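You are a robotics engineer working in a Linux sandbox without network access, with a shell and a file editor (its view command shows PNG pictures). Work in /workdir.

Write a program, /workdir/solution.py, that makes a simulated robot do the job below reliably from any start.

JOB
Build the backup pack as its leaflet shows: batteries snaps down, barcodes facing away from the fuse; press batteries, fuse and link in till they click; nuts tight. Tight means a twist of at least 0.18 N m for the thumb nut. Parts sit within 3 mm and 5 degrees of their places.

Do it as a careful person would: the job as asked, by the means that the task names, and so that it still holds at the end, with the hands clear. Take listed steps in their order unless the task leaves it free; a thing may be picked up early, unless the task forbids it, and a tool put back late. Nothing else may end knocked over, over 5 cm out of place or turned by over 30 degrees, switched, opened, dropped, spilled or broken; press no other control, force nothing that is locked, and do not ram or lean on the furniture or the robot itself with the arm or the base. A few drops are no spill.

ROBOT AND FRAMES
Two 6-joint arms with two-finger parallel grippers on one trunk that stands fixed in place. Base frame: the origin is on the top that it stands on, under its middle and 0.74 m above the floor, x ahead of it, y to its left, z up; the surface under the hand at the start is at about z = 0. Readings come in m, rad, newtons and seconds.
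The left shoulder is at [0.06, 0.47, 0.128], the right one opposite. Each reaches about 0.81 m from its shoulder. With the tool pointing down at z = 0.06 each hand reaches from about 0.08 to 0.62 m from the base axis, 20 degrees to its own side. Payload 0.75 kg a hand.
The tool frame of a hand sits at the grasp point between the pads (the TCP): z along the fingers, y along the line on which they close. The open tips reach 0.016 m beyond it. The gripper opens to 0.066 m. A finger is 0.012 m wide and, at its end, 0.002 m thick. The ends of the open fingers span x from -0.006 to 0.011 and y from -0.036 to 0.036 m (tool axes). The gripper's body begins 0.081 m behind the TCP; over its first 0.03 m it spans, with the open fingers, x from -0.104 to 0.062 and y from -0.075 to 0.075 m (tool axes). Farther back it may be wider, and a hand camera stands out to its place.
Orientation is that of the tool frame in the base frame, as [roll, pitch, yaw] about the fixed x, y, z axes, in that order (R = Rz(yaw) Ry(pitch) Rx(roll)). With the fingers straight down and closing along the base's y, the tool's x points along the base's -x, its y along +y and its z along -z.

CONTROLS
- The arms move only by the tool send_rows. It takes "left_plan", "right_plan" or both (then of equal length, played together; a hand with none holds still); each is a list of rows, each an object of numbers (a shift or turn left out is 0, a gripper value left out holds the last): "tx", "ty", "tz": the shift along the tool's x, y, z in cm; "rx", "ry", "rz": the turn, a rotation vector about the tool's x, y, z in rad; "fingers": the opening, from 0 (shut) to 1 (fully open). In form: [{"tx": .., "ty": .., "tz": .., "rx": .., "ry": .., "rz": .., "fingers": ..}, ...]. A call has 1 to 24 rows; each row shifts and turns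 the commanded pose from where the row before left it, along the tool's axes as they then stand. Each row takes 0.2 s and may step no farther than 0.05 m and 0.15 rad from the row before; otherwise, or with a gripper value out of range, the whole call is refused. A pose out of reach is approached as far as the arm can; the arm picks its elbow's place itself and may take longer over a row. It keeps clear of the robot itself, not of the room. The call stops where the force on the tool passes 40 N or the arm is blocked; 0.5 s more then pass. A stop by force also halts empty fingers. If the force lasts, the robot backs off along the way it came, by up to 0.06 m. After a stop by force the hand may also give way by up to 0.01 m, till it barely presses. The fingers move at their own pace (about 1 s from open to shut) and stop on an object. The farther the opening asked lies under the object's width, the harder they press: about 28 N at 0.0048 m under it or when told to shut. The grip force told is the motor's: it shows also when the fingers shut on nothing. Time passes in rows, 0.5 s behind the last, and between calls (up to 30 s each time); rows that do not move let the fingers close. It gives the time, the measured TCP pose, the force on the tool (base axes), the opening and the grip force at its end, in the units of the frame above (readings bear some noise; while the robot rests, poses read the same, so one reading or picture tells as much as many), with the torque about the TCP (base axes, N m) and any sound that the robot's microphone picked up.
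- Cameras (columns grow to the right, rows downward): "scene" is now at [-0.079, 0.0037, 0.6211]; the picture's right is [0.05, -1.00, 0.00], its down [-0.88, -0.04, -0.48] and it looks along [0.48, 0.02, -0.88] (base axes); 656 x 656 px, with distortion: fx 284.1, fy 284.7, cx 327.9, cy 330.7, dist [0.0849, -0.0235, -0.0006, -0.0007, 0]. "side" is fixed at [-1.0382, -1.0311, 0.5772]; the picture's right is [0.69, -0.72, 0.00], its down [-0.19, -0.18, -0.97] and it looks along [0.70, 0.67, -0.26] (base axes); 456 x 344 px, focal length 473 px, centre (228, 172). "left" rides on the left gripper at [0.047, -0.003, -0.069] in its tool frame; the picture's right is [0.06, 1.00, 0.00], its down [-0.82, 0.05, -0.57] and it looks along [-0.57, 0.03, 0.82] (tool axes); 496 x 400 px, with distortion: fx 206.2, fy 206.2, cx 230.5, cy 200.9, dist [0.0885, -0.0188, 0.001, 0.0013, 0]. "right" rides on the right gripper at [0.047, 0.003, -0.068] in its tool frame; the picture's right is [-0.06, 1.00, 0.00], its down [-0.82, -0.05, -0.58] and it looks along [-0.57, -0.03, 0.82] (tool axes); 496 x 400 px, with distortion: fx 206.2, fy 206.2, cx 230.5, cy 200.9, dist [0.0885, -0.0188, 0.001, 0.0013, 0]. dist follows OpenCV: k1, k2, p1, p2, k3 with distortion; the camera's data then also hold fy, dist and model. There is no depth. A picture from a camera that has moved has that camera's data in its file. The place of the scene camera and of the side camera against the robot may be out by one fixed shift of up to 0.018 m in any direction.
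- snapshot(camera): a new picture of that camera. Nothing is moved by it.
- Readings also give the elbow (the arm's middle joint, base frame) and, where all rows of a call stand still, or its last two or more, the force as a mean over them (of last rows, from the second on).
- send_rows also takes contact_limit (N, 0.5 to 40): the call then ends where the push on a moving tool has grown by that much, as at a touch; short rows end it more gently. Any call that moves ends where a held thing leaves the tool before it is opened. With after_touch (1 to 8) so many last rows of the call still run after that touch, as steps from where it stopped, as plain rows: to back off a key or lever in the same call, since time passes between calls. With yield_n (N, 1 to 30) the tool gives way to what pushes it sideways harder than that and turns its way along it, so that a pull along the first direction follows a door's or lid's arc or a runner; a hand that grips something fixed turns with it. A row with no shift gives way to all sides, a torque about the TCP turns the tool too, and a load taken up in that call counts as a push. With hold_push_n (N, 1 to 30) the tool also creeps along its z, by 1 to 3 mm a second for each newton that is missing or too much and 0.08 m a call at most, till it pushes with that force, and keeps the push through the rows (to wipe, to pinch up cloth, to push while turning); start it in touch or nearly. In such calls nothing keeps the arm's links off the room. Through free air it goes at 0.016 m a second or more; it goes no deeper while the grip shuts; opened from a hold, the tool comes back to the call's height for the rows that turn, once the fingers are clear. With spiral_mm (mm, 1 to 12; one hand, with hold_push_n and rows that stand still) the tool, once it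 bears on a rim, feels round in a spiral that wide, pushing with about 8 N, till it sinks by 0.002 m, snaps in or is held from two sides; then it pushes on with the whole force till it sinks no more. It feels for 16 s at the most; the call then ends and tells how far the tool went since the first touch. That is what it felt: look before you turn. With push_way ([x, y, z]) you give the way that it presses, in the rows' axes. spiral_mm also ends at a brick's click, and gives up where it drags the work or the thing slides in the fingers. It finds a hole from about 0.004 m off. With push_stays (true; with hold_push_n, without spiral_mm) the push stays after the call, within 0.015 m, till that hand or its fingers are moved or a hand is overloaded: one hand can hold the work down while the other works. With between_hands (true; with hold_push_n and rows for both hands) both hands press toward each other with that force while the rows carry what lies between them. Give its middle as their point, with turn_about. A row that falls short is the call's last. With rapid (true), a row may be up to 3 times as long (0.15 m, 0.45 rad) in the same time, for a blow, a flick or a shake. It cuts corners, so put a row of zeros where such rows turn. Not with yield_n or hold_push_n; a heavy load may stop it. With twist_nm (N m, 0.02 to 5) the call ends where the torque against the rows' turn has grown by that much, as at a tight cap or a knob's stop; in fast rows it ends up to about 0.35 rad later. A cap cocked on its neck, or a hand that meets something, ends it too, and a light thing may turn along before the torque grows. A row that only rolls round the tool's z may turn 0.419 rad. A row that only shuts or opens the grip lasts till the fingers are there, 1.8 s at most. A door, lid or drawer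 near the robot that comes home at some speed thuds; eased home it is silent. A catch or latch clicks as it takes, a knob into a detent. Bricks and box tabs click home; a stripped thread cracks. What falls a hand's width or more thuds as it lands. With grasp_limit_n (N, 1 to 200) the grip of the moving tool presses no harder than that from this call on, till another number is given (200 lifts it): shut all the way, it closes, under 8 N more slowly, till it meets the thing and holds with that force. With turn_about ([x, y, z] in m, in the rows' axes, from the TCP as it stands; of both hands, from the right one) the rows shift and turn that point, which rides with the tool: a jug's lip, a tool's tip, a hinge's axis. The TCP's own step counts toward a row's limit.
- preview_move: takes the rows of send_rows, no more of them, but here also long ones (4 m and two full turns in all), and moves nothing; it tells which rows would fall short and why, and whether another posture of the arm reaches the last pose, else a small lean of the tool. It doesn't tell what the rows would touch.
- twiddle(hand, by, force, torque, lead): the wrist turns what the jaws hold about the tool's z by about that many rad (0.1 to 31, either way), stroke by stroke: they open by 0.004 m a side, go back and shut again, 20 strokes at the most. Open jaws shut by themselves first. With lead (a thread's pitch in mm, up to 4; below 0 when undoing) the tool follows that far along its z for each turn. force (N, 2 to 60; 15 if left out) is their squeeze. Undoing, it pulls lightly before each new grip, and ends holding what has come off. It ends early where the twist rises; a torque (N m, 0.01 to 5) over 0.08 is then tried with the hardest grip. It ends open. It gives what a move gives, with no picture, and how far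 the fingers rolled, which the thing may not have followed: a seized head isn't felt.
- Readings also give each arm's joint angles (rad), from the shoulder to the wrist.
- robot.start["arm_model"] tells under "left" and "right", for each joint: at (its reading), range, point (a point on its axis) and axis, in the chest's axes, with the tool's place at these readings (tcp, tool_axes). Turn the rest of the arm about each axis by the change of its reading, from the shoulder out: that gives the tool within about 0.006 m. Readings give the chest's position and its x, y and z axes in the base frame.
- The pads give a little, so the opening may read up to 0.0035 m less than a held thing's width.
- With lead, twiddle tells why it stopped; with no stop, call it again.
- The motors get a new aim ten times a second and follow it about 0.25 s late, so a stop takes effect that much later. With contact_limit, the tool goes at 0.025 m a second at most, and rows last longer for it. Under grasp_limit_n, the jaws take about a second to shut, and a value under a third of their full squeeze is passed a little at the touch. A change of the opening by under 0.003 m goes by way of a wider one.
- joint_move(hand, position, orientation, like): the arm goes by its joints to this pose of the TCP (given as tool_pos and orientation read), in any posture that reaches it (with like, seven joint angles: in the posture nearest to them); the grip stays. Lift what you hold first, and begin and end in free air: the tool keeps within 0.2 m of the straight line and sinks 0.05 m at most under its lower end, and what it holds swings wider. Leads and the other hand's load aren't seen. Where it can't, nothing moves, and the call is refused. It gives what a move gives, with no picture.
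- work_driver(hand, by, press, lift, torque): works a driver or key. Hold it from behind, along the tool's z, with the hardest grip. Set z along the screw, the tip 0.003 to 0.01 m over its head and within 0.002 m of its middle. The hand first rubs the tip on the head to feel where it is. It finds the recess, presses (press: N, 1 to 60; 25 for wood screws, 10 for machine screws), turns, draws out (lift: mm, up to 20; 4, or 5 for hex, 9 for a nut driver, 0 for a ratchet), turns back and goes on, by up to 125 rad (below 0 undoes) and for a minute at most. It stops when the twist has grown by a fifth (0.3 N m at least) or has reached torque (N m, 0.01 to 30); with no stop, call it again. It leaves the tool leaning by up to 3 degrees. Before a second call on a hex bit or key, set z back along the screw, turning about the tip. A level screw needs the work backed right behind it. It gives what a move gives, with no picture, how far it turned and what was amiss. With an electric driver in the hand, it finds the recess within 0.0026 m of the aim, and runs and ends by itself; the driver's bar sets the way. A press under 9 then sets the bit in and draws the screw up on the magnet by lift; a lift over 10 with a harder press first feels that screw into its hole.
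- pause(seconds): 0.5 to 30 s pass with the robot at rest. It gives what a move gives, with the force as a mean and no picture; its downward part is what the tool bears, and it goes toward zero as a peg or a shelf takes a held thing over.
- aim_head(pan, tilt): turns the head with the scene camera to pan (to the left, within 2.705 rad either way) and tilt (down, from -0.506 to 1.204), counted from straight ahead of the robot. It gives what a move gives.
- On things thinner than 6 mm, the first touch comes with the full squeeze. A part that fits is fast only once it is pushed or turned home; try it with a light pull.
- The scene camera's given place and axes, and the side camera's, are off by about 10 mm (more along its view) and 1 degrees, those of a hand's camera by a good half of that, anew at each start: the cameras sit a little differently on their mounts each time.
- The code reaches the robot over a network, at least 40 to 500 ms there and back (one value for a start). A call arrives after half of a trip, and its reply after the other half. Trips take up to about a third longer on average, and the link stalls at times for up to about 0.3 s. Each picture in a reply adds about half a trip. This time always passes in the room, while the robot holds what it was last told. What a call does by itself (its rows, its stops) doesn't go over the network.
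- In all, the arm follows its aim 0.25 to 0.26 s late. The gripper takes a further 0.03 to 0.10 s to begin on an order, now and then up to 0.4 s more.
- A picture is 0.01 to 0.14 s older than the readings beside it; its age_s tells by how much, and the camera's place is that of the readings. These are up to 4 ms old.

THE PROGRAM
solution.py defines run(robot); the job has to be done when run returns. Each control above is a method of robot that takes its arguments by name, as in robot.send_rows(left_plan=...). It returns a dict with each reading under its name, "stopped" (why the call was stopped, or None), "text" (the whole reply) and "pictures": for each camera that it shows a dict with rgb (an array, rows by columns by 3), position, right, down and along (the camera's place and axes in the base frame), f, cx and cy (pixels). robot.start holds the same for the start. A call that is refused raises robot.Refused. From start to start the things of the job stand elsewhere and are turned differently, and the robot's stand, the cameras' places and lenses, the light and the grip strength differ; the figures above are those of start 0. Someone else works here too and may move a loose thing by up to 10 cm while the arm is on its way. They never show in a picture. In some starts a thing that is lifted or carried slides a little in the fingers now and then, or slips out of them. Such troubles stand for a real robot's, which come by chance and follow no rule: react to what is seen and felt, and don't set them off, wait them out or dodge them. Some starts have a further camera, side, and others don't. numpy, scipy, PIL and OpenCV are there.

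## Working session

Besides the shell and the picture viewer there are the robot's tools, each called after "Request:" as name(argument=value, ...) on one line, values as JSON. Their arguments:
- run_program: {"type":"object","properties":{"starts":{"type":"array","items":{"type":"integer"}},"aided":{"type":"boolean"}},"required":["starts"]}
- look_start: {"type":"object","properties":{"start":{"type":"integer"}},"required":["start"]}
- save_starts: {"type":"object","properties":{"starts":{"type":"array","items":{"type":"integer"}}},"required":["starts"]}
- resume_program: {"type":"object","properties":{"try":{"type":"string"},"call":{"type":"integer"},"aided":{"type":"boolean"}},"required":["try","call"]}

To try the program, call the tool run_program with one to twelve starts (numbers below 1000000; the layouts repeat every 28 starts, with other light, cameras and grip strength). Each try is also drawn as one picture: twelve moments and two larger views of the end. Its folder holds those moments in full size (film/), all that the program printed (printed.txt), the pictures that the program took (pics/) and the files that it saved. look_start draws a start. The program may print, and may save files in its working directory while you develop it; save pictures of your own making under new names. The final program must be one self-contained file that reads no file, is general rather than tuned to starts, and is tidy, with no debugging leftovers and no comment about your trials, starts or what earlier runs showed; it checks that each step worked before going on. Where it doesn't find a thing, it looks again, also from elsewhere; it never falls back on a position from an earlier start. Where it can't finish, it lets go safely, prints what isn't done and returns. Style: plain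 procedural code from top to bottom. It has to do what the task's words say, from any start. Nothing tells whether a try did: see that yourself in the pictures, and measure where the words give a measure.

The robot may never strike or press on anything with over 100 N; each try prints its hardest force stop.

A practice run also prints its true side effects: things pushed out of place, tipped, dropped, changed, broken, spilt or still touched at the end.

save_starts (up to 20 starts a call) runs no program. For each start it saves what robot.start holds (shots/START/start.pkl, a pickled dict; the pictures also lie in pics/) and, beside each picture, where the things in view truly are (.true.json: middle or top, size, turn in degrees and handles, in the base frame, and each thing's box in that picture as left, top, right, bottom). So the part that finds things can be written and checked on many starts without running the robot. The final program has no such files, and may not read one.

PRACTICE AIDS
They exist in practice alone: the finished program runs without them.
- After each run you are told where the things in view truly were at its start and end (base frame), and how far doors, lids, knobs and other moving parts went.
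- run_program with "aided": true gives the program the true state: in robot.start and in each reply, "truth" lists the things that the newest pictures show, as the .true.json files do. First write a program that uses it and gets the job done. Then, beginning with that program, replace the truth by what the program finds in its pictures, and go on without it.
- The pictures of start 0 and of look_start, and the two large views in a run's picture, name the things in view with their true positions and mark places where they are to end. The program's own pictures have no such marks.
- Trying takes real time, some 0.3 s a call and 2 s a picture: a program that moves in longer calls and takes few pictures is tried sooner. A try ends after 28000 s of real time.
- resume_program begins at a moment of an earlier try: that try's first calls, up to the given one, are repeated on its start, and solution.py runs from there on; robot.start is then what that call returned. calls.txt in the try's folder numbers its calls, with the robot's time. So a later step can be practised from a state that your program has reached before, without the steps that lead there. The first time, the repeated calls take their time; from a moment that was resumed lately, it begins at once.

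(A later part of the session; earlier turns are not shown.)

```bash
cd /workdir; cat src/g_arm.py
```

```text
# ---------------------------------------------------------------- the arms' reach

UPPER_ARM = np.array([0.05955, 0.3])
FOREARM = 0.3
WRIST_TO_TOOL = 0.1997
EASY_REACH = 0.594
JOINT_RANGES = np.array([(-2.6, 2.6), (-1.8, 1.2), (0.05, 3.09), (-2.6, 2.6), (0.3, 2.18), (-2.95, 2.95)])
FULL_OPENING = 0.066
SIDE = {'right': 1, 'left': -1}
# Upright cylinders round the robot's own body that its hands keep out of: x, y, radius and height.
BODY = [(0.065, 0.47, 0.112, 0.09), (0.065, 0.47, 0.05, 0.135), (0.065, -0.47, 0.112, 0.09),
        (0.065, -0.47, 0.05, 0.135), (-0.025, 0, 0.079, 0.055), (-0.025, 0, 0.03, 1.0)]
# Sections of a finger in the tool's axes (mm): z, its back and front in x, and its thickness.
FINGER_SECTIONS = [(16, -2.6, 8.4, 2), (10, -5, 10, 4.5), (3, -7.5, 11.5, 7.5), (-5, -10, 13, 10.5),
                   (-13, -13, 15, 14), (-22, -16, 17, 18), (-35, -20, 28, 23), (-52, -26, 20, 25)]
FINGER_POINTS = np.array([(x, y, z) for z, back, front, thick in FINGER_SECTIONS
                          for x in (back, (back + front) / 2, front) for y in (0, thick)]) * MM
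# The rail, the bracket, the camera and the wrist.
PALM_POINTS = np.array([(x, y, z) for x in (-35, 35) for y in (-75, -38, 0, 38, 75) for z in (-81, -111)]
                       + [(x, y, z) for x in (-104, -70) for y in (-22, 22) for z in (-81, -111)]
                       + [(x, y, -57) for x in (45, 60) for y in (-10, 10)]
                       + [(x, y, z) for x, y in 45 * COMPASS[::2] for z in (-150, -200)]) * MM
# The same as boxes, with some room to spare: x from and to, half the width in y, z from and to.
PALM_BOXES = np.array([(-38, 38, 78, -111, -78), (-107, 65, 28, -111, -78), (35, 65, 20, -90, -55),
                       (-48, 48, 48, -250, -111)]) * MM
# The tool's axes in a thing's frame: fingers down, closing along x, the camera on the robot's side.
DOWN = np.array([[0, -1, 0, 0], [-1, 0, 0, 0], [0, 0, -1, 0], [0, 0, 0, 1.0]])
FINGERTIPS = at(3, 0, 16)
PADS = at(3, 0, 8)


def hand_at(x, y, z, yaw=0.0, lean=0.0):
    """The tool's pose with the fingertips at a place (mm); it leans away from its camera's side."""
    return at(x, y, z, yaw) @ DOWN @ about(1, lean * DEG) @ inv(FINGERTIPS)


def hand_points(T, opening):
    """Points on the hand's surface, for a tool pose or a stack of them."""
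    finger = FINGER_POINTS + np.multiply.outer(opening, [[0, 0.5, 0]])
    return np.concatenate([carry(T, finger), carry(T, finger * [1, -1, 1]), carry(T, PALM_POINTS)], -2)


def from_hand(points, opening):
    """How far points in the tool's axes are from the hand, whose fingers widen like wedges."""
    x, y, z = points[..., 0], np.abs(points[..., 1]), points[..., 2]
    up, out = 0.016 - z, y - opening / 2
    found = np.max([-0.003 - 0.62 * up - x, x - 0.0084 - 0.52 * up, np.abs(x) - 0.045,
                    -out, out - 0.002 - 0.42 * up, -up, up - 0.1], 0)
    for back, front, half, top, bottom in PALM_BOXES:
        found = np.minimum(found, np.max([back - x, x - front, y - half, top - z, z - bottom], 0))
    return found


def shoulder(hand):
    return np.array([0.06, -0.47 * SIDE[hand], 0.128])


def forward(hand, q):
    side = SIDE[hand]
    return (pose(shoulder(hand)) @ about(2, side * q[0]) @ about(1, q[1])
            @ pose((UPPER_ARM[0], 0, UPPER_ARM[1])) @ about(1, q[2] - np.pi / 2) @ pose((FOREARM, 0, 0))
            @ about(0, side * q[3]) @ about(1, q[4]) @ pose((WRIST_TO_TOOL, 0, 0))
            @ about(0, side * q[5]) @ about(1, np.pi / 2))


def wrist_of(hand, T):
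    """The way from the shoulder to the wrist."""
    return T[..., :3, 3] - WRIST_TO_TOOL * T[..., :3, 2] - shoulder(hand)


def inverse(hand, T):
    """Joint angles for a tool pose or a stack of them; an arm that can't reach comes out stretched."""
    side = SIDE[hand]
    x, y, z = wrist_of(hand, T).T
    upper, kink = np.linalg.norm(UPPER_ARM), np.arctan2(*UPPER_ARM)
    bend = np.arccos(np.clip((x * x + y * y + z * z - upper ** 2 - FOREARM ** 2) / (2 * upper * FOREARM), -1, 1))
    lean = np.arctan2(np.hypot(x, y), z) - np.arctan2(FOREARM * np.sin(bend), upper + FOREARM * np.cos(bend))
    swing = np.arctan2(y, x)
    forearm = Rotation.from_euler('ZY', np.stack([swing, lean + bend - np.pi / 2], -1)).inv().as_matrix()
    M = forearm @ T[..., :3, :3] @ about(1, -np.pi / 2)[:3, :3]
    return np.stack([side * swing, lean - kink, bend + kink, side * np.arctan2(M[..., 1, 0], -M[..., 2, 0]),
                     np.arccos(np.clip(M[..., 0, 0], -1, 1)), side * np.arctan2(M[..., 0, 1], M[..., 0, 2])], -1)


def leeway(hand, T):
    """How far (m) each of a stack of poses is from the robot's body and from the end of the arm's reach."""
    q = inverse(hand, T)
    reach = np.minimum(EASY_REACH - np.linalg.norm(wrist_of(hand, T), axis=1),
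                       0.15 * np.minimum(q - JOINT_RANGES[:, 0], JOINT_RANGES[:, 1] - q).min(1))
    margins = [np.where(reach > 0, reach, reach - 0.01)]
    points = hand_points(T, FULL_OPENING)
    for x, y, radius, height in BODY:
        aside = np.hypot(points[..., 0] - x, points[..., 1] - y) - radius
        margins.append(np.maximum(aside, points[..., 2] - height).min(1))
    return np.min(margins, 0)


# ---------------------------------------------------------------- moving the arms

# How far each joint gives under a torque (rad per N m).
GIVE = np.array([0, 1 / 300, 1 / 800, 0, 0, 0])


class Trouble(Exception):
    """A step that could not be done."""


def new_arm(robot, hand):
    arm = dict(robot=robot, hand=hand, learned=np.zeros((6, 2)), doubt=np.tile(np.eye(2) * 0.002 ** 2, (6, 1, 1)),
               fix=dict(shift=np.zeros(3), skew=np.eye(3)), fixes=[], held=None, heard='', parked=False)
    take_reading(arm, robot.start)
    lose_aim(arm)
    return arm


def take_reading(arm, reply):
    hand = arm['hand']
    arm['read'] = pose(reply[hand + '_tool_pos'])
    arm['read'][:3, :3] = Rotation.from_euler('xyz', reply[hand + '_orientation']).as_matrix()
    arm['joints'] = inverse(hand, arm['read'])
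    arm['posture'] = list(reply[hand + '_joint angles'])
    arm['width'] = reply[hand + '_grip_width']
    arm['heard'] += str(reply.get('heard') or '')
    log_reply(arm, reply)


def as_true(fix, read):
    """Where the tool truly is at a reading. A fix holds the error that the hand's camera found."""
    T = read.copy()
    T[..., :3, 3] += fix['shift']
    T[..., :3, :3] = fix['skew'] @ read[..., :3, :3]
    return T


def as_read(fix, T):
    return as_true(dict(shift=-fix['shift'], skew=fix['skew'].T), T)


def tool(arm):
    return as_true(arm['fix'], arm['read'])


def bands(arm, q):
    """Each joint's sag under the arm's weight, and half the width of its dead band (rad)."""
    droop = 0.052 * np.hypot(*wrist_of(arm['hand'], forward(arm['hand'], q))[:2]) - 0.0045
    sag = np.array([0, droop, 0.0085, 0, 0.0005, 0])
    slack = np.array([0.005, 0.0035 + 0.38 * abs(droop), 0.0075, 0.0015, 0.001, 0.0045])
    return sag + arm['learned'][:, 0], np.maximum(slack + arm['learned'][:, 1], 0)


def learn_bands(arm, before, way):
    """Refines each joint's sag and dead band from where it came to rest (a small Kalman filter)."""
    sag, slack = bands(arm, arm['joints'])
    surprise = arm['joints'] - inverse(arm['hand'], arm['aim']) - sag + way * slack
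    moved = arm['joints'] - before
    touching = np.abs(surprise).max() > 0.02
    for j in range(6):
        arm['doubt'][j] += np.eye(2) * (0.0003 ** 2 + (0.003 * np.linalg.norm(moved[:3])) ** 2)
        if moved[j] * way[j] > 0.002 and not touching:
            H = np.array([1, -way[j]])
            gain = arm['doubt'][j] @ H / (H @ arm['doubt'][j] @ H + 0.0022 ** 2)
            arm['learned'][j] = np.clip(arm['learned'][j] + gain * np.clip(surprise[j], -0.006, 0.006), -0.012, 0.012)
            arm['doubt'][j] -= np.outer(gain, H @ arm['doubt'][j])


def lose_aim(arm):
    """After a call that set the arm's aim by itself, takes it to be where the arm rests."""
    arm['aim'] = forward(arm['hand'], arm['joints'] - bands(arm, arm['joints'])[0])
    arm['aim known'] = False


def check_hold(arm):
    part = arm['held']
    if part and abs(arm['width'] - part['width']) > 0.003:
        arm['held'] = None
        part.update(on=None, near=tool(arm)[:3, 3], trying=None)
        grip(arm, part['opening'])
        raise Trouble(f"the {part['kind']} has slipped out of the fingers")


def regain_aim(arm):
    """In free air, gives the arm an aim that is known exactly."""
    lose_aim(arm)
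    try:
        take_reading(arm, arm['robot'].joint_move(
            hand=arm['hand'], position=arm['aim'][:3, 3].tolist(), like=arm['posture'],
            orientation=Rotation.from_matrix(arm['aim'][:3, :3]).as_euler('xyz').tolist()))
    except arm['robot'].Refused:
        return
    arm['aim known'] = True
    check_hold(arm)


def send(arm, rows, **options):
    """Plays rows. Returns whether all of them ran."""
    for first in range(0, len(rows), 24):
        reply = arm['robot'].send_rows(**{arm['hand'] + '_plan': rows[first:first + 24]}, **options)
        take_reading(arm, reply)
        cut_short = reply['stopped'] or 'short by' in reply['text'] or 'out of reach' in reply['text']
        if cut_short:
            lose_aim(arm)
        check_hold(arm)
        if cut_short:
            return False
    return True


def rows_through(arm, aims):
    """Rows that lead the arm's aim through these poses. They are rounded, as the robot would round them."""
    rows = []
    for aim in aims:
        while True:
            step = gap(arm['aim'], aim)
            size = max(np.linalg.norm(step[:3]) / 0.048, np.linalg.norm(step[3:]) / 0.145, 1.0)
            step = np.round(step / size, 4)
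            rows.append(dict(zip(('tx', 'ty', 'tz', 'rx', 'ry', 'rz'), (step * [100, 100, 100, 1, 1, 1]).tolist())))
            arm['aim'] = arm['aim'] @ pose(step[:3], step[3:])
            if size == 1.0:
                break
    return rows


def line_through(arm, goals, stride):
    """Readings along straight lines through true poses, about `stride` apart. The wrist rolls the way it can."""
    hand, start, line = arm['hand'], arm['read'], []
    for goal in as_read(arm['fix'], np.array(goals)):
        roll = SIDE[hand] * inverse(hand, np.array([start, goal]))[:, 5]
        A, B = start @ about(2, -roll[0]), goal @ about(2, -roll[1])
        way = gap(A, B)
        turn = np.linalg.norm(way[3:] + [0, 0, roll[1] - roll[0]])
        count = int(max(np.linalg.norm(way[:3]) / stride, turn / 0.125)) + 1
        line += [A @ pose(t * way[:3], t * way[3:]) @ about(2, roll[0] + t * (roll[1] - roll[0]))
                 for t in np.arange(1, count + 1) / count]
        start = goal
    return np.array(line)


def move(arm, *goals, stride=0.03, opening=None, push=None):
    """Moves the tool through true poses, leading each joint by its dead band. Returns whether it got there.

    With push (N) the tool is expected to meet something, and ends bearing down with that force.
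    """
    hand = arm['hand']
    before = last = arm['joints']
    way = np.zeros(6)
    aims = []
    for q in inverse(hand, line_through(arm, goals, stride)):
        turning = np.abs(q - last) > 0.0008
        way = np.where(turning, np.sign(q - last), way)
        last = np.where(turning, q, last)
        sag, slack = bands(arm, q)
        aims.append(q - sag + way * slack)
    if push:
        lever = np.array([forward(hand, q)[2, 3] - forward(hand, q + nudge)[2, 3] for nudge in np.eye(6) * 1e-4]) / 1e-4
        count = int(push / 4) + 1
        aims += [aims[-1] + GIVE * lever * push * (k + 1) / count for k in range(count)]
    rows = rows_through(arm, [forward(hand, q) for q in aims + aims[-1:]])
    if opening is not None:
        rows[len(rows) // 3]['fingers'] = min(opening / FULL_OPENING, 1.0)
    arm['parked'] = False
    done = send(arm, rows)
    if done and push is None and arm['aim known']:
        learn_bands(arm, before, way)
    return done


def grip(arm, opening, **options):
    send(arm, [dict(fingers=min(opening / FULL_OPENING, 1.0))], **options)


def roll_to(arm, angle, step, twist=None):
    """Rolls the tool round its own axis, to an angle of the wrist or till a twist. Returns whether it got there."""
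    turn = angle - SIDE[arm['hand']] * inverse(arm['hand'], arm['aim'])[5]
    count = int(abs(turn) / step) + 1
    step = round(turn / count, 4)
    arm['aim'] = arm['aim'] @ about(2, step * count)
    return send(arm, [dict(rz=step)] * count, **(dict(twist_nm=twist) if twist else {}))


def rest_at(arm, T):
    """Aims the tool so that it bears on nothing when it is on the axis of T."""
    hand = arm['hand']
    q = inverse(hand, as_read(arm['fix'], T))
    q -= bands(arm, q)[0]
    q[5] = inverse(hand, arm['aim'])[5]
    send(arm, rows_through(arm, [forward(hand, q)]))


def settle(arm, goal, within, stride=0.012):
    """Brings the tool to a pose, to within that much sideways if it can."""
    for _ in range(4):
        move(arm, goal, stride=stride)
        aside, miss = np.linalg.norm((tool(arm) - goal)[:2, 3]), gap(goal, tool(arm))
        log('settle', miss / spread(1, 1, 1, 1, 1, 1))
        if aside < within and abs(miss[5]) < 0.45 * DEG * within / MM:
            return
    if aside > within + 0.002 or np.linalg.norm(miss[3:]) > 3 * DEG:
        raise Trouble(f"the {arm['hand']} hand can't get to its place")
```

```bash
cd /workdir; ls dev runs/035_start105 | head -120; cat dev/rec.py; ls *.md *.txt 2>/dev/null
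```

```text
dev:
b1.py
b2.py
b3.py
b4.py
b5.py
c1.py
c2.py
c3.py
cases.py
cases2.py
dr.py
dr2.py
drop.py
e1.py
ed.py
f1.py
f2.py
h1.py
h2.py
h3.py
h4.py
h5.py
k1.py
k2.py
kin0.py
l1.py
l2.py
l3.py
l4.py
l5.py
l6.py
m1.py
mk.sh
mont.py
mp.py
none.py
ov.py
p1.py
p2.py
p3.py
p4.py
prep.py
rd.py
rec.py
s1.py
s2.py
t1.py
t2.py
t3.py
tools.py
u1.py
x1.py
x10.py
x11.py
x12.py
x13.py
x14.py
x2.py
x3.py
x4.py
x5.py
x6.py
x7.py
x8.py
x9.py
xn.py
zoom.py

runs/035_start105:
calls.txt
film
film.png
log.pkl
log.txt
pics
printed.txt
solution.py
state_ready.pkl
state_step1.pkl
state_step10.pkl
state_step11.pkl
state_step2.pkl
state_step3.pkl
state_step4.pkl
state_step5.pkl
state_step6.pkl
state_step7.pkl
state_step8.pkl
state_step9.pkl


# ---- development only: record every call ----
import pickle as _pk, os as _os, time as _time
np.set_printoptions(precision=2, suppress=True, linewidth=200)
_N = [0]
if 'injected' not in globals():
    def injected(*a): pass
def log_reply(arm, reply):
    arm['reply'] = reply; arm['force'] = np.array(reply[arm['hand'] + '_contact_force'])
def checkpoint(world, name):
    keep = [(a.pop('robot'), a.pop('reply')) for a in world['arms']]
    _pk.dump(world, open('state_%s.pkl' % name.replace(' ', '_'), 'wb'))
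    for a, (r, p) in zip(world['arms'], keep): a.update(robot=r, reply=p)
    log('CHECKPOINT', name, 'cpu %.0f' % _time.process_time())
def restore(robot, blob):
    import base64
    world = _pk.loads(base64.b64decode(blob))
    for a in world['arms']:
        a['robot'] = robot; a['reply'] = robot.start
        if a['hand'] + '_tool_pos' in robot.start: take_reading(a, robot.start)
    return world
_view_of = view_of
def view_of(picture, width=None):
    v = _view_of(picture, width); v['shot'] = picture.get('shot'); return v
def log(*a, view=None, T=None, solids=None, others=()):
    tag = ''
    if view is not None:
        _N[0] += 1; tag = '[%03d]' % _N[0]
        REC.note('view', n=_N[0], what=a, T=T, solids=_pk.dumps(solids), others=_pk.dumps(others), width=view['width'], hidden=np.packbits(view['hidden']), camera=view['camera'], held=_pk.dumps(view['held']), shot=view['shot'])
    print('%4d %6.1f' % (REC.n, REC.clock), tag, *[round(float(x), 3) if isinstance(x, (float, np.floating)) else x for x in a], file=REC.out, flush=True)
def truth_of(arm, part):
    name = dict(battery='backup battery', plate='clamp plate', nut='thumb nut', fuse='fuse carrier', link='link plug')[part['kind']]
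    c = [t for t in REC.truth if t['name'] == name]
    if not c: return ''
    t = min(c, key=lambda t: np.linalg.norm(np.array(t['centre']) - arm['read'][:3, 3]) - 0.2 * (t['tilt'] > 20))
    return 'TRUE %s yaw %s tilt %s foot %.0f' % (t['centre'], t['yaw'], t['tilt'], t['foot_top_z'][0] * 1000)
class _Rec:
    def __init__(s, robot):
        s._r = robot; s.start = robot.start; s.Refused = robot.Refused; s.log = [('start', {}, s._pack(robot.start))]; s.n = 0; s.clock = 0; s.shots = 0; s.truth = []
        s.out = open('log.txt', 'w')
    def _pack(s, r):
        r = dict(r); pics = {}
        for c, p in r.get('pictures', {}).items():
            p = dict(p); p['png'] = cv2.imencode('.jpg', p.pop('rgb'), [cv2.IMWRITE_JPEG_QUALITY, 97, cv2.IMWRITE_JPEG_SAMPLING_FACTOR, cv2.IMWRITE_JPEG_SAMPLING_FACTOR_444])[1]; pics[c] = p
        r['pictures'] = pics
        return r
    def note(s, kind, **kw):
        s.log.append(('note', dict(kw, kind=kind), {}))
    def __getattr__(s, n):
        def f(**kw):
            r = getattr(s._r, n)(**kw); s.n += 1; s.clock = r.get('clock', s.clock); s.truth = r.get('truth') or s.truth
            if n == 'snapshot':
                s.shots += 1
                for p in r['pictures'].values(): p['shot'] = s.shots
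            s.log.append((n, kw, s._pack(r)))
            extra = [l for l in r['text'].split('\n') if not l.startswith(('clock', 'left_', 'right_', 'chest', 'head pan', 'taken', 'left joints', 'right joints'))]
            if extra or r.get('stopped'): print('%4d %6.1f   >' % (s.n, s.clock), n, extra, file=s.out, flush=True)
            return r
        return f
_run = run
REC = None
def run(robot):
    global REC
    REC = _Rec(robot)
    try:
        _run(REC)
    finally:
        _pk.dump(REC.log, open('log.pkl', 'wb'))
```

```bash
cd /workdir; for s in 100 101 102 103 104 105 106 107; do echo "== $s"; grep -E "stroke False|nut at" runs/035_start$s/log.txt | awk '{ if ($3=="stroke") printf "S(%s w%s m%s) ", $5, $(NF-1), $NF; else { for(i=1;i<=NF;i++) if ($i=="yaw") y=$(i+1); match($0,/[0-9.]+ *\] TRUE/); printf "[z%s y%s] ", substr($0,RSTART,5), y } } END {print ""}'; done; cat src/c_models.py
```

```text
== 100
[z80.75 y-8.0] S(4.477 w24.2 m-0.11) [z75.37 y-37.0] S(0.34 w24.3 m-0.38) [z75.25 y-40.0] [z79.57 y-12.0] S(3.536 w24.3 m-0.08) [z74.79 y24.0] S(0.258 w24.8 m-0.18) [z74.82 y19.0] 
== 101
[z81.05 y-17.0] S(3.774 w24.3 m-0.3) [z76.03 y28.0] S(0.363 w24.3 m-0.1) [z76.04 y25.0] [z79.63 y105.0] S(1.41 w24.1 m-0.11) [z75.21 y-88.0] S(0.537 w24.4 m-0.32) [z75.34 y-93.0] 
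== 102
[z81.38 y-10.0] S(3.455 w24.3 m-0.2) [z76.47 y17.0] S(0.086 w24.1 m-0.31) [z76.51 y15.0] S(0.105 w24.1 m-0.43) [z76.49 y13.0] [z80.28 y166.0] S(0.981 w24.0 m-0.31) [z75.63 y-25.0] S(0.075 w24.2 m-0.33) [z75.66 y-30.0] 
== 103
[z80.9  y-69.0] S(3.269 w24.1 m-0.11) [z75.74 y-28.0] S(0.131 w24.0 m-0.27) [z75.68 y-30.0] [z80.25 y160.0] S(3.413 w23.9 m-0.06) [z75.   y-162.0] S(0.132 w24.2 m-0.41) [z74.83 y-165.0] 
== 104
[z80.58 y-52.0] S(4.693 w23.9 m-0.19) [z75.37 y-91.0] S(0.241 w24.3 m-0.42) [z75.45 y-95.0] [z80.72 y-158.0] S(2.042 w24.0 m-0.22) [z75.89 y-45.0] S(0.279 w24.1 m-0.15) [z75.87 y-46.0] 
== 105
[z81.44 y-12.0] S(3.595 w23.3 m-0.18) [z76.58 y15.0] S(0.343 w24.4 m-0.17) [z76.64 y15.0] S(0.578 w24.4 m-0.46) [z76.64 y11.0] S(0.668 w22.9 m-0.36) [z76.62 y8.0] S(0.042 w25.4 m-0.11) [z76.72 y8.0] S(0.067 w24.9 m-0.09) [z76.76 y8.0] S(0.046 w25.5 m-0.09) [z76.74 y8.0] S(0.047 w25.1 m-0.13) [z76.75 y8.0] S(0.7 w24.4 m-0.15) [z76.59 y7.0] S(0.068 w25.7 m-0.1) [z76.67 y7.0] S(0.293 w24.3 m-0.48) [z76.67 y11.0] S(0.235 w25.2 m-0.41) [z75.48 y10.0] S(0.399 w24.3 m-0.12) [z75.76 y10.0] S(0.332 w24.5 m-0.49) [z75.9  y10.0] [z81.05 y147.0] S(0.174 w24.3 m-0.12) [z75.65 y64.0] S(0.533 w24.1 m-0.14) [z75.79 y62.0] 
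== 106
[z80.03 y-15.0] S(3.522 w24.1 m-0.1) [z74.7  y20.0] S(0.095 w23.8 m-0.32) [z74.73 y18.0] [z79.75 y63.0] S(1.755 w24.0 m-0.31) [z74.82 y-172.0] S(0.328 w24.2 m-0.21) [z74.88 y-174.0] 
== 107
[z81.05 y-61.0] S(4.332 w24.1 m-0.11) [z75.92 y-74.0] S(0.375 w24.1 m-0.09) [z75.87 y-75.0] [z80.09 y-73.0] S(1.616 w24.0 m-0.14) [z75.31 y63.0] S(0.342 w24.1 m-0.19) [z75.35 y61.0] 

# ---------------------------------------------------------------- the things (mm)

BOARD_TOP = 8.0
DECK = 22.0
PLATE_SEAT = 70.0
NUT_SEAT = 75.0
STUD_TOP = 85.0
SOCKETS = [(x, y) for y in (41.1, -0.9) for x in (0, -44, 44)]
HOLDERS = [(x, y) for y in (35, -20) for x in (0, -60, 60)]
STUDS = [(82, 20), (-82, 20)]
FUSE_SOCKET = (-40, -49)
LINK_SOCKET = (40, -49)

# The first solid of each part is the one that it is found by. A battery's barcode faces along y.
PARTS = {
    'battery': [box(0, 0, 26, 17, 3, 48.5, 'teal', 1.9), box(-12, -8.2, 3.6, 2.2, 2.5, 47, 'stripe'),
                box(0, 8.4, 20, 0.4, 28, 39, 'label'), box(0, 0, 24, 15, 2.8, 3.2, 'snaps'),
                box(0, 0, 20, 7, 0, 3, 'snaps')],
    'plate': [box(0, 0, 59.5, 13.5, 5, 23, 'dark', 1.6), box(0, 0, 192, 54, 0, 5, 'light', 0.5)],
    'nut': [drum(0, 0, 26.9, 4.8, 14.9, 'yellow', 0.3), drum(0, 0, 13, 0, 4.8, 'yellow'),
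            drum(0, 0, 6.4, 14.9, 15, 'bore', sides=12), drum(0, 0, 6.4, -0.1, 0, 'bore', sides=12)],
    'fuse': [box(0, 0, 32, 14, 11, 34, 'yellow', 2), box(0, 0, 26, 10, 0, 11, 'yellow')],
    'link': [drum(0, 0, 22, 11.5, 37, 'red', 2.2), drum(0, 0, 14, 0, 11.5, 'yellow', 1)],
}
ROUND = ('nut', 'link')
MIDDLES = {kind: pose(np.mean(bounds(solids), 0)) for kind, solids in PARTS.items()}

STANDS = {
    'base': ([box(0, 0, 210, 140, 0, DECK, 'light', 2.2),
              box(*FUSE_SOCKET, 34.7, 18.2, DECK, DECK + 9.9, 'dark'),
              drum(*LINK_SOCKET, 23.1, DECK, DECK + 12, 'dark')]
             + [box(x, y, 35.1, 25.7, DECK, DECK + 11.8, 'dark') for x, y in SOCKETS]
             + [drum(x, y, 12, DECK, PLATE_SEAT, 'steel', sides=6) for x, y in STUDS]
             + [drum(x, y, 6, PLATE_SEAT, STUD_TOP, 'steel', sides=6) for x, y in STUDS]),
    'battery board': ([box(0, 0, 200, 140, 0, BOARD_TOP, 'board')]
                      + [box(x, y, 36.3, 27, BOARD_TOP, 20, 'dark') for x, y in HOLDERS]),
    'parts board': ([box(0, 0, 200, 140, 0, BOARD_TOP, 'board'),
                     box(-70, -32, 35.8, 19.8, BOARD_TOP, 16, 'dark'),
                     drum(-18, -32, 23.9, BOARD_TOP, 19, 'dark')]
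                    + [box(x, 33, 7.5, 60, BOARD_TOP, 16, 'dark') for x in (50, -50)]),
    'leaflet': placed(about(0, -27 * DEG), [box(0, 1, 420, 2, 0, 297, 'light'), box(0, 0, 410, 1, 8, 290, 'print'),
                                            box(0, 32, 418, 60, 0, 296, 'prop')]),
}

WORK_STANDS = ('base', 'battery board', 'parts board')

# Where the parts are kept on their boards.
STOCK = {
    'battery board': [('battery', at(x, y, BOARD_TOP)) for x, y in HOLDERS],
    'parts board': [('plate', at(0, 33, 16)), ('nut', at(30, -32, BOARD_TOP)), ('nut', at(77, -32, BOARD_TOP)),
                    ('fuse', at(-70, -32, BOARD_TOP)), ('link', at(-18, -32, BOARD_TOP))],
}
```

```bash
cd /workdir; ls runs | tr '\n' ' '; echo; grep -l -i "twist\|twiddle" dev/*.py; cat dev/xn.py | head -60; cat dev/drop.py
```

```text
003_start0 004_start0 005_start4 005_start5 006_start4 007_start4 007_start5 008_start4 009_start4 010_start4 011_start20 012_start4 013_start20 014_start4 015_start11 015_start4 016_start11 017_start11 018_start11 019_start11 020_start1 020_start12 020_start19 020_start2 020_start26 020_start27 020_start5 020_start7 021_start0 022_start0 023_start0 023_start26 024_start0 024_start26 025_start0 025_start26 026_start0 027_start11 027_start12 027_start20 027_start26 028_start11 029_start20 030_start12 030_start19 030_start5 030_start7 031_start3 031_start6 031_start8 031_start9 032_start11 032_start2 032_start20 032_start26 033_start20 034_start10 034_start14 034_start17 034_start22 034_start3 034_start9 035_start100 035_start101 035_start102 035_start103 035_start104 035_start105 035_start106 035_start107 
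dev/x10.py
dev/x9.py
dev/xn.py

def screw_down(arm, world, place):
    nut, side = arm['held'], SIDE[arm['hand']]
    seat = world['base'] @ place['at']
    axis = seat @ at(yaw=round(yaw_of(inv(seat) @ tool(arm) @ inv(DOWN)) / DEG)) @ TURNING_GRASP
    height = (tool(arm) @ nut['at'] - seat)[2, 3]
    arm['held'] = None
    rest_at(arm, tool(arm))
    def look():
        move(arm, raised(rolled(arm, axis), height + 0.022), stride=0.01, push=0)
        regain_aim(arm)
        move(arm, raised(axis, height + 0.02), stride=0.01)
        nut['at'] = raised(place['at'], height)
        h = max(sight_nut(arm, world, nut), 0)
        settle(arm, raised(axis, h + 0.013), 0.0015, stride=0.006)
        return h
    def down():
        move(arm, raised(rolled(arm, axis), height - 0.001), stride=0.006, push=0)
        rest_at(arm, raised(axis, height - 0.001))
    snug = False
    for stroke in range(20):
        nut.update(on='base', at=raised(place['at'], height))
        nearly = height < 0.0012
        grip(arm, 0, grasp_limit_n=200 if nearly else 10)
        begin = side * arm['joints'][5]
        if nearly:
            prof = []
            while side * arm['joints'][5] < STROKE and not snug:
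                d = 0.2 if max([0] + [p[2] for p in prof]) < 0.1 else 0.05
                arm['aim'] = arm['aim'] @ about(2, d); send(arm, [dict(rz=d / 2), dict(rz=d / 2), {}, {}])
                arm['robot'].snapshot(camera=arm['hand'])
                prof.append((round((side * arm['joints'][5] - begin) / DEG), truth_of(arm, nut).split()[5:6], arm['twist']))
                snug = sum(p[2] > 0.19 for p in prof) >= 14 or sum(p[2] > 0.19 for p in prof[:-22]) > 0
            prof = ' '.join('%d:%s:%.2f' % (a, b[0][:-2] if b else '?', c) for a, b, c in prof)
            log('profile', prof)
        else:
            roll_to(arm, STROKE, 0.41, 0.12)
        height = max(height - PITCH * (side * arm['joints'][5] - begin) / (2 * np.pi), 0)
        grip(arm, NUT_OPENING, grasp_limit_n=200)
        if snug: break
        if stroke == 1 or not arm['aim known']: height = look()
        roll_to(arm, -STROKE, 0.41); down()
    for twist, step in ((0.4, 0.1), (0.5, 0.1)):
        height = look(); roll_to(arm, -0.5, 0.41); down()
        grip(arm, 0, grasp_limit_n=200); begin = side * arm['joints'][5]; t0 = arm['twist']
        free = roll_to(arm, begin + 1.5, step, twist)
        log('twist', twist, step, 'free', free, side * arm['joints'][5] - begin, t0, arm['twist'], arm['width'] * 1000, (tool(arm) - axis)[:3, 3] * 1000, arm['heard'])
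        grip(arm, NUT_OPENING)
    look()

def run(robot):
    world = restore(robot, BLOB)
    fit_part(robot, world, *steps_of(world)[7][1:])

# ---- experiment: lets go of parts on their way, to try the recovery ----
_RNG = None
_P = dict(battery=0.6, plate=0.7, nut=0.8, fuse=0.8, link=0.8)
def injected(arm, world, part, place):
    global _RNG
    if _RNG is None: _RNG = np.random.default_rng(int(abs(world['base'][0, 3]) * 1e7) + _SEED)
    if part.get('dropped', 0) >= 1 or _RNG.random() > _P[part['kind']]:
        part['dropped'] = 1
        return
    part['dropped'] = 1
    goal = world[place['stand']] @ place['at'] @ inv(part['at'])
    up = highest(arm, world, tool(arm))
    goals = route(arm, world, up, highest(arm, world, goal))
    line = as_true(arm['fix'], line_through(arm, goals + [raised(goal, 0.03)], 0.01))
    k = int(_RNG.random() * len(line))
    move(arm, *line[:k + 1][::-3][::-1])
    arm['held'] = None
    part.update(on=None, near=tool(arm)[:3, 3])
    log('INJECTED', part['kind'], k, len(line), tool(arm)[:3, 3] / MM)
    grip(arm, part['opening'])
    raise Trouble('injected drop')

def run(robot):
    world = new_world(robot)
    steps = steps_of(world)
    get_ready(robot, world)
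    checkpoint(world, 'ready')
    bad = []
    for n, step in enumerate(steps):
        if not fit_part(robot, world, *step[1:]):
            bad.append(step); log('GAVE UP', step[0])
            if step[0] == 'clamp plate': break
            step[1]['on'] = None
        checkpoint(world, 'step%d' % (n + 1))
    finish(world, bad)
_SEED = 0
```

```bash
cd /workdir; grep -h -E "profile|  twist " runs/02[1-6]*/log.txt | cut -c1-900; for r in runs/02[1-6]*; do echo $r; grep -E "nut at" $r/log.txt | cut -c1-120 | tail -4; done
```

```text
  93  376.5  twist 0.25 0.006 [-0.06, -0.03, 0.15]  24.2 28.2
  94  377.9  twist 0.25 0.029 [-0.16, -0.03, 0.21]  24.2 27.6
  95  379.2  twist 0.25 0.042 [-0.1, 0.04, 0.21]  24.2 28.0
  96  380.6  twist 0.25 0.063 [-0.27, 0.05, 0.24]  24.2 27.9
  97  381.9  twist 0.25 0.082 [0.11, -0.01, 0.3]  24.3 28.0
  98  383.3  twist 0.25 0.104 [-0.25, 0.05, 0.25]  24.3 28.5
  99  384.7  twist 0.25 0.123 [-0.04, 0.02, 0.29]  24.5 27.7
 100  386.0  twist 0.25 0.143 [-0.22, 0.06, 0.33]  24.5 28.2
 110  397.2  twist 0.3 0.109 [0.02, 0.04, -0.03]  24.1 28.1
 120  409.3  twist 0.4 0.163 [0.11, -0.05, 0.07]  24.5 27.7
 130  424.8  twist 0.5 0.559 [-0.06, 0.09, 0.01]  24.7 28.3
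 141  443.9  twist 0.7 0.971 [-0.1, 0.09, 0.6]  22.9 27.6
 259  644.1  twist 0.25 0.006 [0.07, 0.03, 0.21]  24.1 27.9
 260  645.5  twist 0.25 0.029 [0.17, 0.02, 0.2]  24.1 28.1
 261  646.8  twist 0.25 0.04 [-0.18, 0.04, 0.18]  24.1 28.1
 262  648.2  twist 0.25 0.066 [-0.02, -0.04, 0.27]  24.2 28.3
 263  649.5  twist 0.25 0.086 [-0.19, 0.03, 0.26]  24.2 28.2
 264  650.9  twist 0.25 0.11 [-0.01, 0.06, 0.25]  24.3 28.0
 265  652.3  twist 0.25 0.126 [0.2, -0.06, 0.26]  24.3 28.1
 266  653.6  twist 0.25 0.145 [0.01, -0.09, 0.27]  24.3 27.6
 276  665.6  twist 0.3 0.133 [-0.07, 0.05, -0.09]  24.3 28.5
 286  681.3  twist 0.4 0.438 [-0.2, 0.18, -0.25]  24.8 28.1
 296  696.6  twist 0.5 0.464 [-0.1, 0.06, -0.08]  24.3 27.5
 307  716.6  twist 0.7 0.974 [0.06, -0.12, 0.7]  22.3 28.1
runs/021_start0
runs/022_start0
runs/023_start0
runs/023_start26
runs/024_start0
runs/024_start26
runs/025_start0
 279  447.6  nut at [-82.1   20.17  79.66] TRUE [0.175, 0.103, 0.087] yaw -28.0 tilt 0 foot 79
 315  512.4  nut at [-82.12  20.17  75.02] TRUE [0.175, 0.103, 0.082] yaw 165.0 tilt 0 foot 75
 325  523.3  nut at [-82.09  20.17  74.99] TRUE [0.175, 0.103, 0.082] yaw 158.0 tilt 0 foot 75
 335  533.7  nut at [-82.1   20.16  74.99] TRUE [0.175, 0.103, 0.082] yaw 157.0 tilt 0 foot 75
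runs/025_start26
runs/026_start0
 281  669.8  nut at [-82.15  20.41  74.75] TRUE [0.176, 0.101, 0.082] yaw 154.0 tilt 0 foot 75
 291  685.9  nut at [-82.19  20.51  74.59] TRUE [0.176, 0.101, 0.082] yaw 152.0 tilt 0 foot 75
 301  701.3  nut at [-82.22  20.56  74.5 ] TRUE [0.176, 0.101, 0.082] yaw 149.0 tilt 0 foot 75
 312  722.3  nut at [-82.24  20.64  74.4 ] TRUE [0.178, 0.1, 0.082] yaw 141.0 tilt 0 foot 75
```

```bash
cd /workdir; for r in runs/02[3-6]*; do echo $r; grep -i -E "prof|twist|TRUE.*0\.082\]" $r/log.txt | cut -c1-700 | tail -14; done; cat dev/x10.py | head -50
```

```text
runs/023_start0
runs/023_start26
runs/024_start0
runs/024_start26
runs/025_start0
 151  230.0  SEATED plate [ 0.26 -0.17  0.07 -0.41  0.18  0.3 ] TRUE [0.176, 0.02, 0.082] yaw -89.0 tilt 0 foot 70
 212  336.8  nut at [81.97 20.07 75.62] TRUE [0.178, -0.061, 0.082] yaw -15.0 tilt 0 foot 75
 222  350.8  nut at [81.98 20.04 75.6 ] TRUE [0.178, -0.061, 0.082] yaw -28.0 tilt 0 foot 75
 232  361.6  nut at [81.99 20.03 75.62] TRUE [0.178, -0.061, 0.082] yaw -28.0 tilt 0 foot 75
 315  512.4  nut at [-82.12  20.17  75.02] TRUE [0.175, 0.103, 0.082] yaw 165.0 tilt 0 foot 75
 325  523.3  nut at [-82.09  20.17  74.99] TRUE [0.175, 0.103, 0.082] yaw 158.0 tilt 0 foot 75
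 335  533.7  nut at [-82.1   20.16  74.99] TRUE [0.175, 0.103, 0.082] yaw 157.0 tilt 0 foot 75
runs/025_start26
runs/026_start0
 262  648.2  twist 0.25 0.066 [-0.02, -0.04, 0.27]  24.2 28.3
 263  649.5  twist 0.25 0.086 [-0.19, 0.03, 0.26]  24.2 28.2
 264  650.9  twist 0.25 0.11 [-0.01, 0.06, 0.25]  24.3 28.0
 265  652.3  twist 0.25 0.126 [0.2, -0.06, 0.26]  24.3 28.1
 266  653.6  twist 0.25 0.145 [0.01, -0.09, 0.27]  24.3 27.6
 271  657.9  nut at [-82.12  20.29  74.91] TRUE [0.176, 0.101, 0.082] yaw 155.0 tilt 0 foot 75
 276  665.6  twist 0.3 0.133 [-0.07, 0.05, -0.09]  24.3 28.5
 281  669.8  nut at [-82.15  20.41  74.75] TRUE [0.176, 0.101, 0.082] yaw 154.0 tilt 0 foot 75
 286  681.3  twist 0.4 0.438 [-0.2, 0.18, -0.25]  24.8 28.1
 291  685.9  nut at [-82.19  20.51  74.59] TRUE [0.176, 0.101, 0.082] yaw 152.0 tilt 0 foot 75
 296  696.6  twist 0.5 0.464 [-0.1, 0.06, -0.08]  24.3 27.5
 301  701.3  nut at [-82.22  20.56  74.5 ] TRUE [0.176, 0.101, 0.082] yaw 149.0 tilt 0 foot 75
 307  716.6  twist 0.7 0.974 [0.06, -0.12, 0.7]  22.3 28.1
 312  722.3  nut at [-82.24  20.64  74.4 ] TRUE [0.178, 0.1, 0.082] yaw 141.0 tilt 0 foot 75

def roll_to(arm, angle, step=0.41, **options):
    turn = angle - SIDE[arm['hand']] * inverse(arm['hand'], arm['aim'])[5]
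    count = int(abs(turn) / step) + 1
    arm['aim'] = arm['aim'] @ about(2, turn)
    return send(arm, [dict(rz=turn / count)] * count, **options)

def rest_at(arm, T, **row):
    hand=arm['hand']
    q = inverse(hand, as_read(arm, T)); q -= bands(arm, q)[0]; q[5] = inverse(hand, arm['aim'])[5]
    rows = rows_through(arm, [forward(hand, q)])
    return send(arm, rows)

def run(robot):
    world,arms=restore(robot,BLOB); L,R=arms
    inner,outer=the(world,'nut')
    seat=at(*STUDS[0],SHOULDER+PLATE_THICK,-90)
    G=tool(R)
    def show(tag):
        r=R['reply']; n=[t for t in r.get('truth',[]) if 'nut' in t['name'] and t['centre'][2]>0.05]
        log(tag,(tool(R)-G)[:3,3]*1000,'q6 %.2f'%R['joints'][5], R['force'],r['right_moment'],R['width']*1000,r['right_grasp_force'],[(t['centre'],t['yaw']) for t in n])
    r=robot.preview_move(right_plan=[dict(rz=0.3)]*10); log({k:v for k,v in r.items() if k!='truth'})
    rest_at(R,G); show('rest')
    send(R,[dict(fingers=0)],grasp_limit_n=10); show('limit')
    sunk=0
    for k in range(12):
        q=R['joints'][5]
        done=roll_to(R,2.85,twist_nm=0.12); show('turned')
        sunk+=(R['joints'][5]-q)/2/np.pi*MM
        if not done: break
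        grip(R,0.036); rest_at(R,raised(G,-sunk)); roll_to(R,-2.85); show('back')
        grip(R,0); show('shut')
    checkpoint('snug')
    grip(R,0.036); show('open'); rest_at(R,raised(G,-sunk)); roll_to(R,0); show('back')
    send(R,[dict(fingers=0)],grasp_limit_n=200); show('shut')
    for k in range(25):
        roll_to(R,inverse('right',R['aim'])[5]+0.05); show('inch')
```

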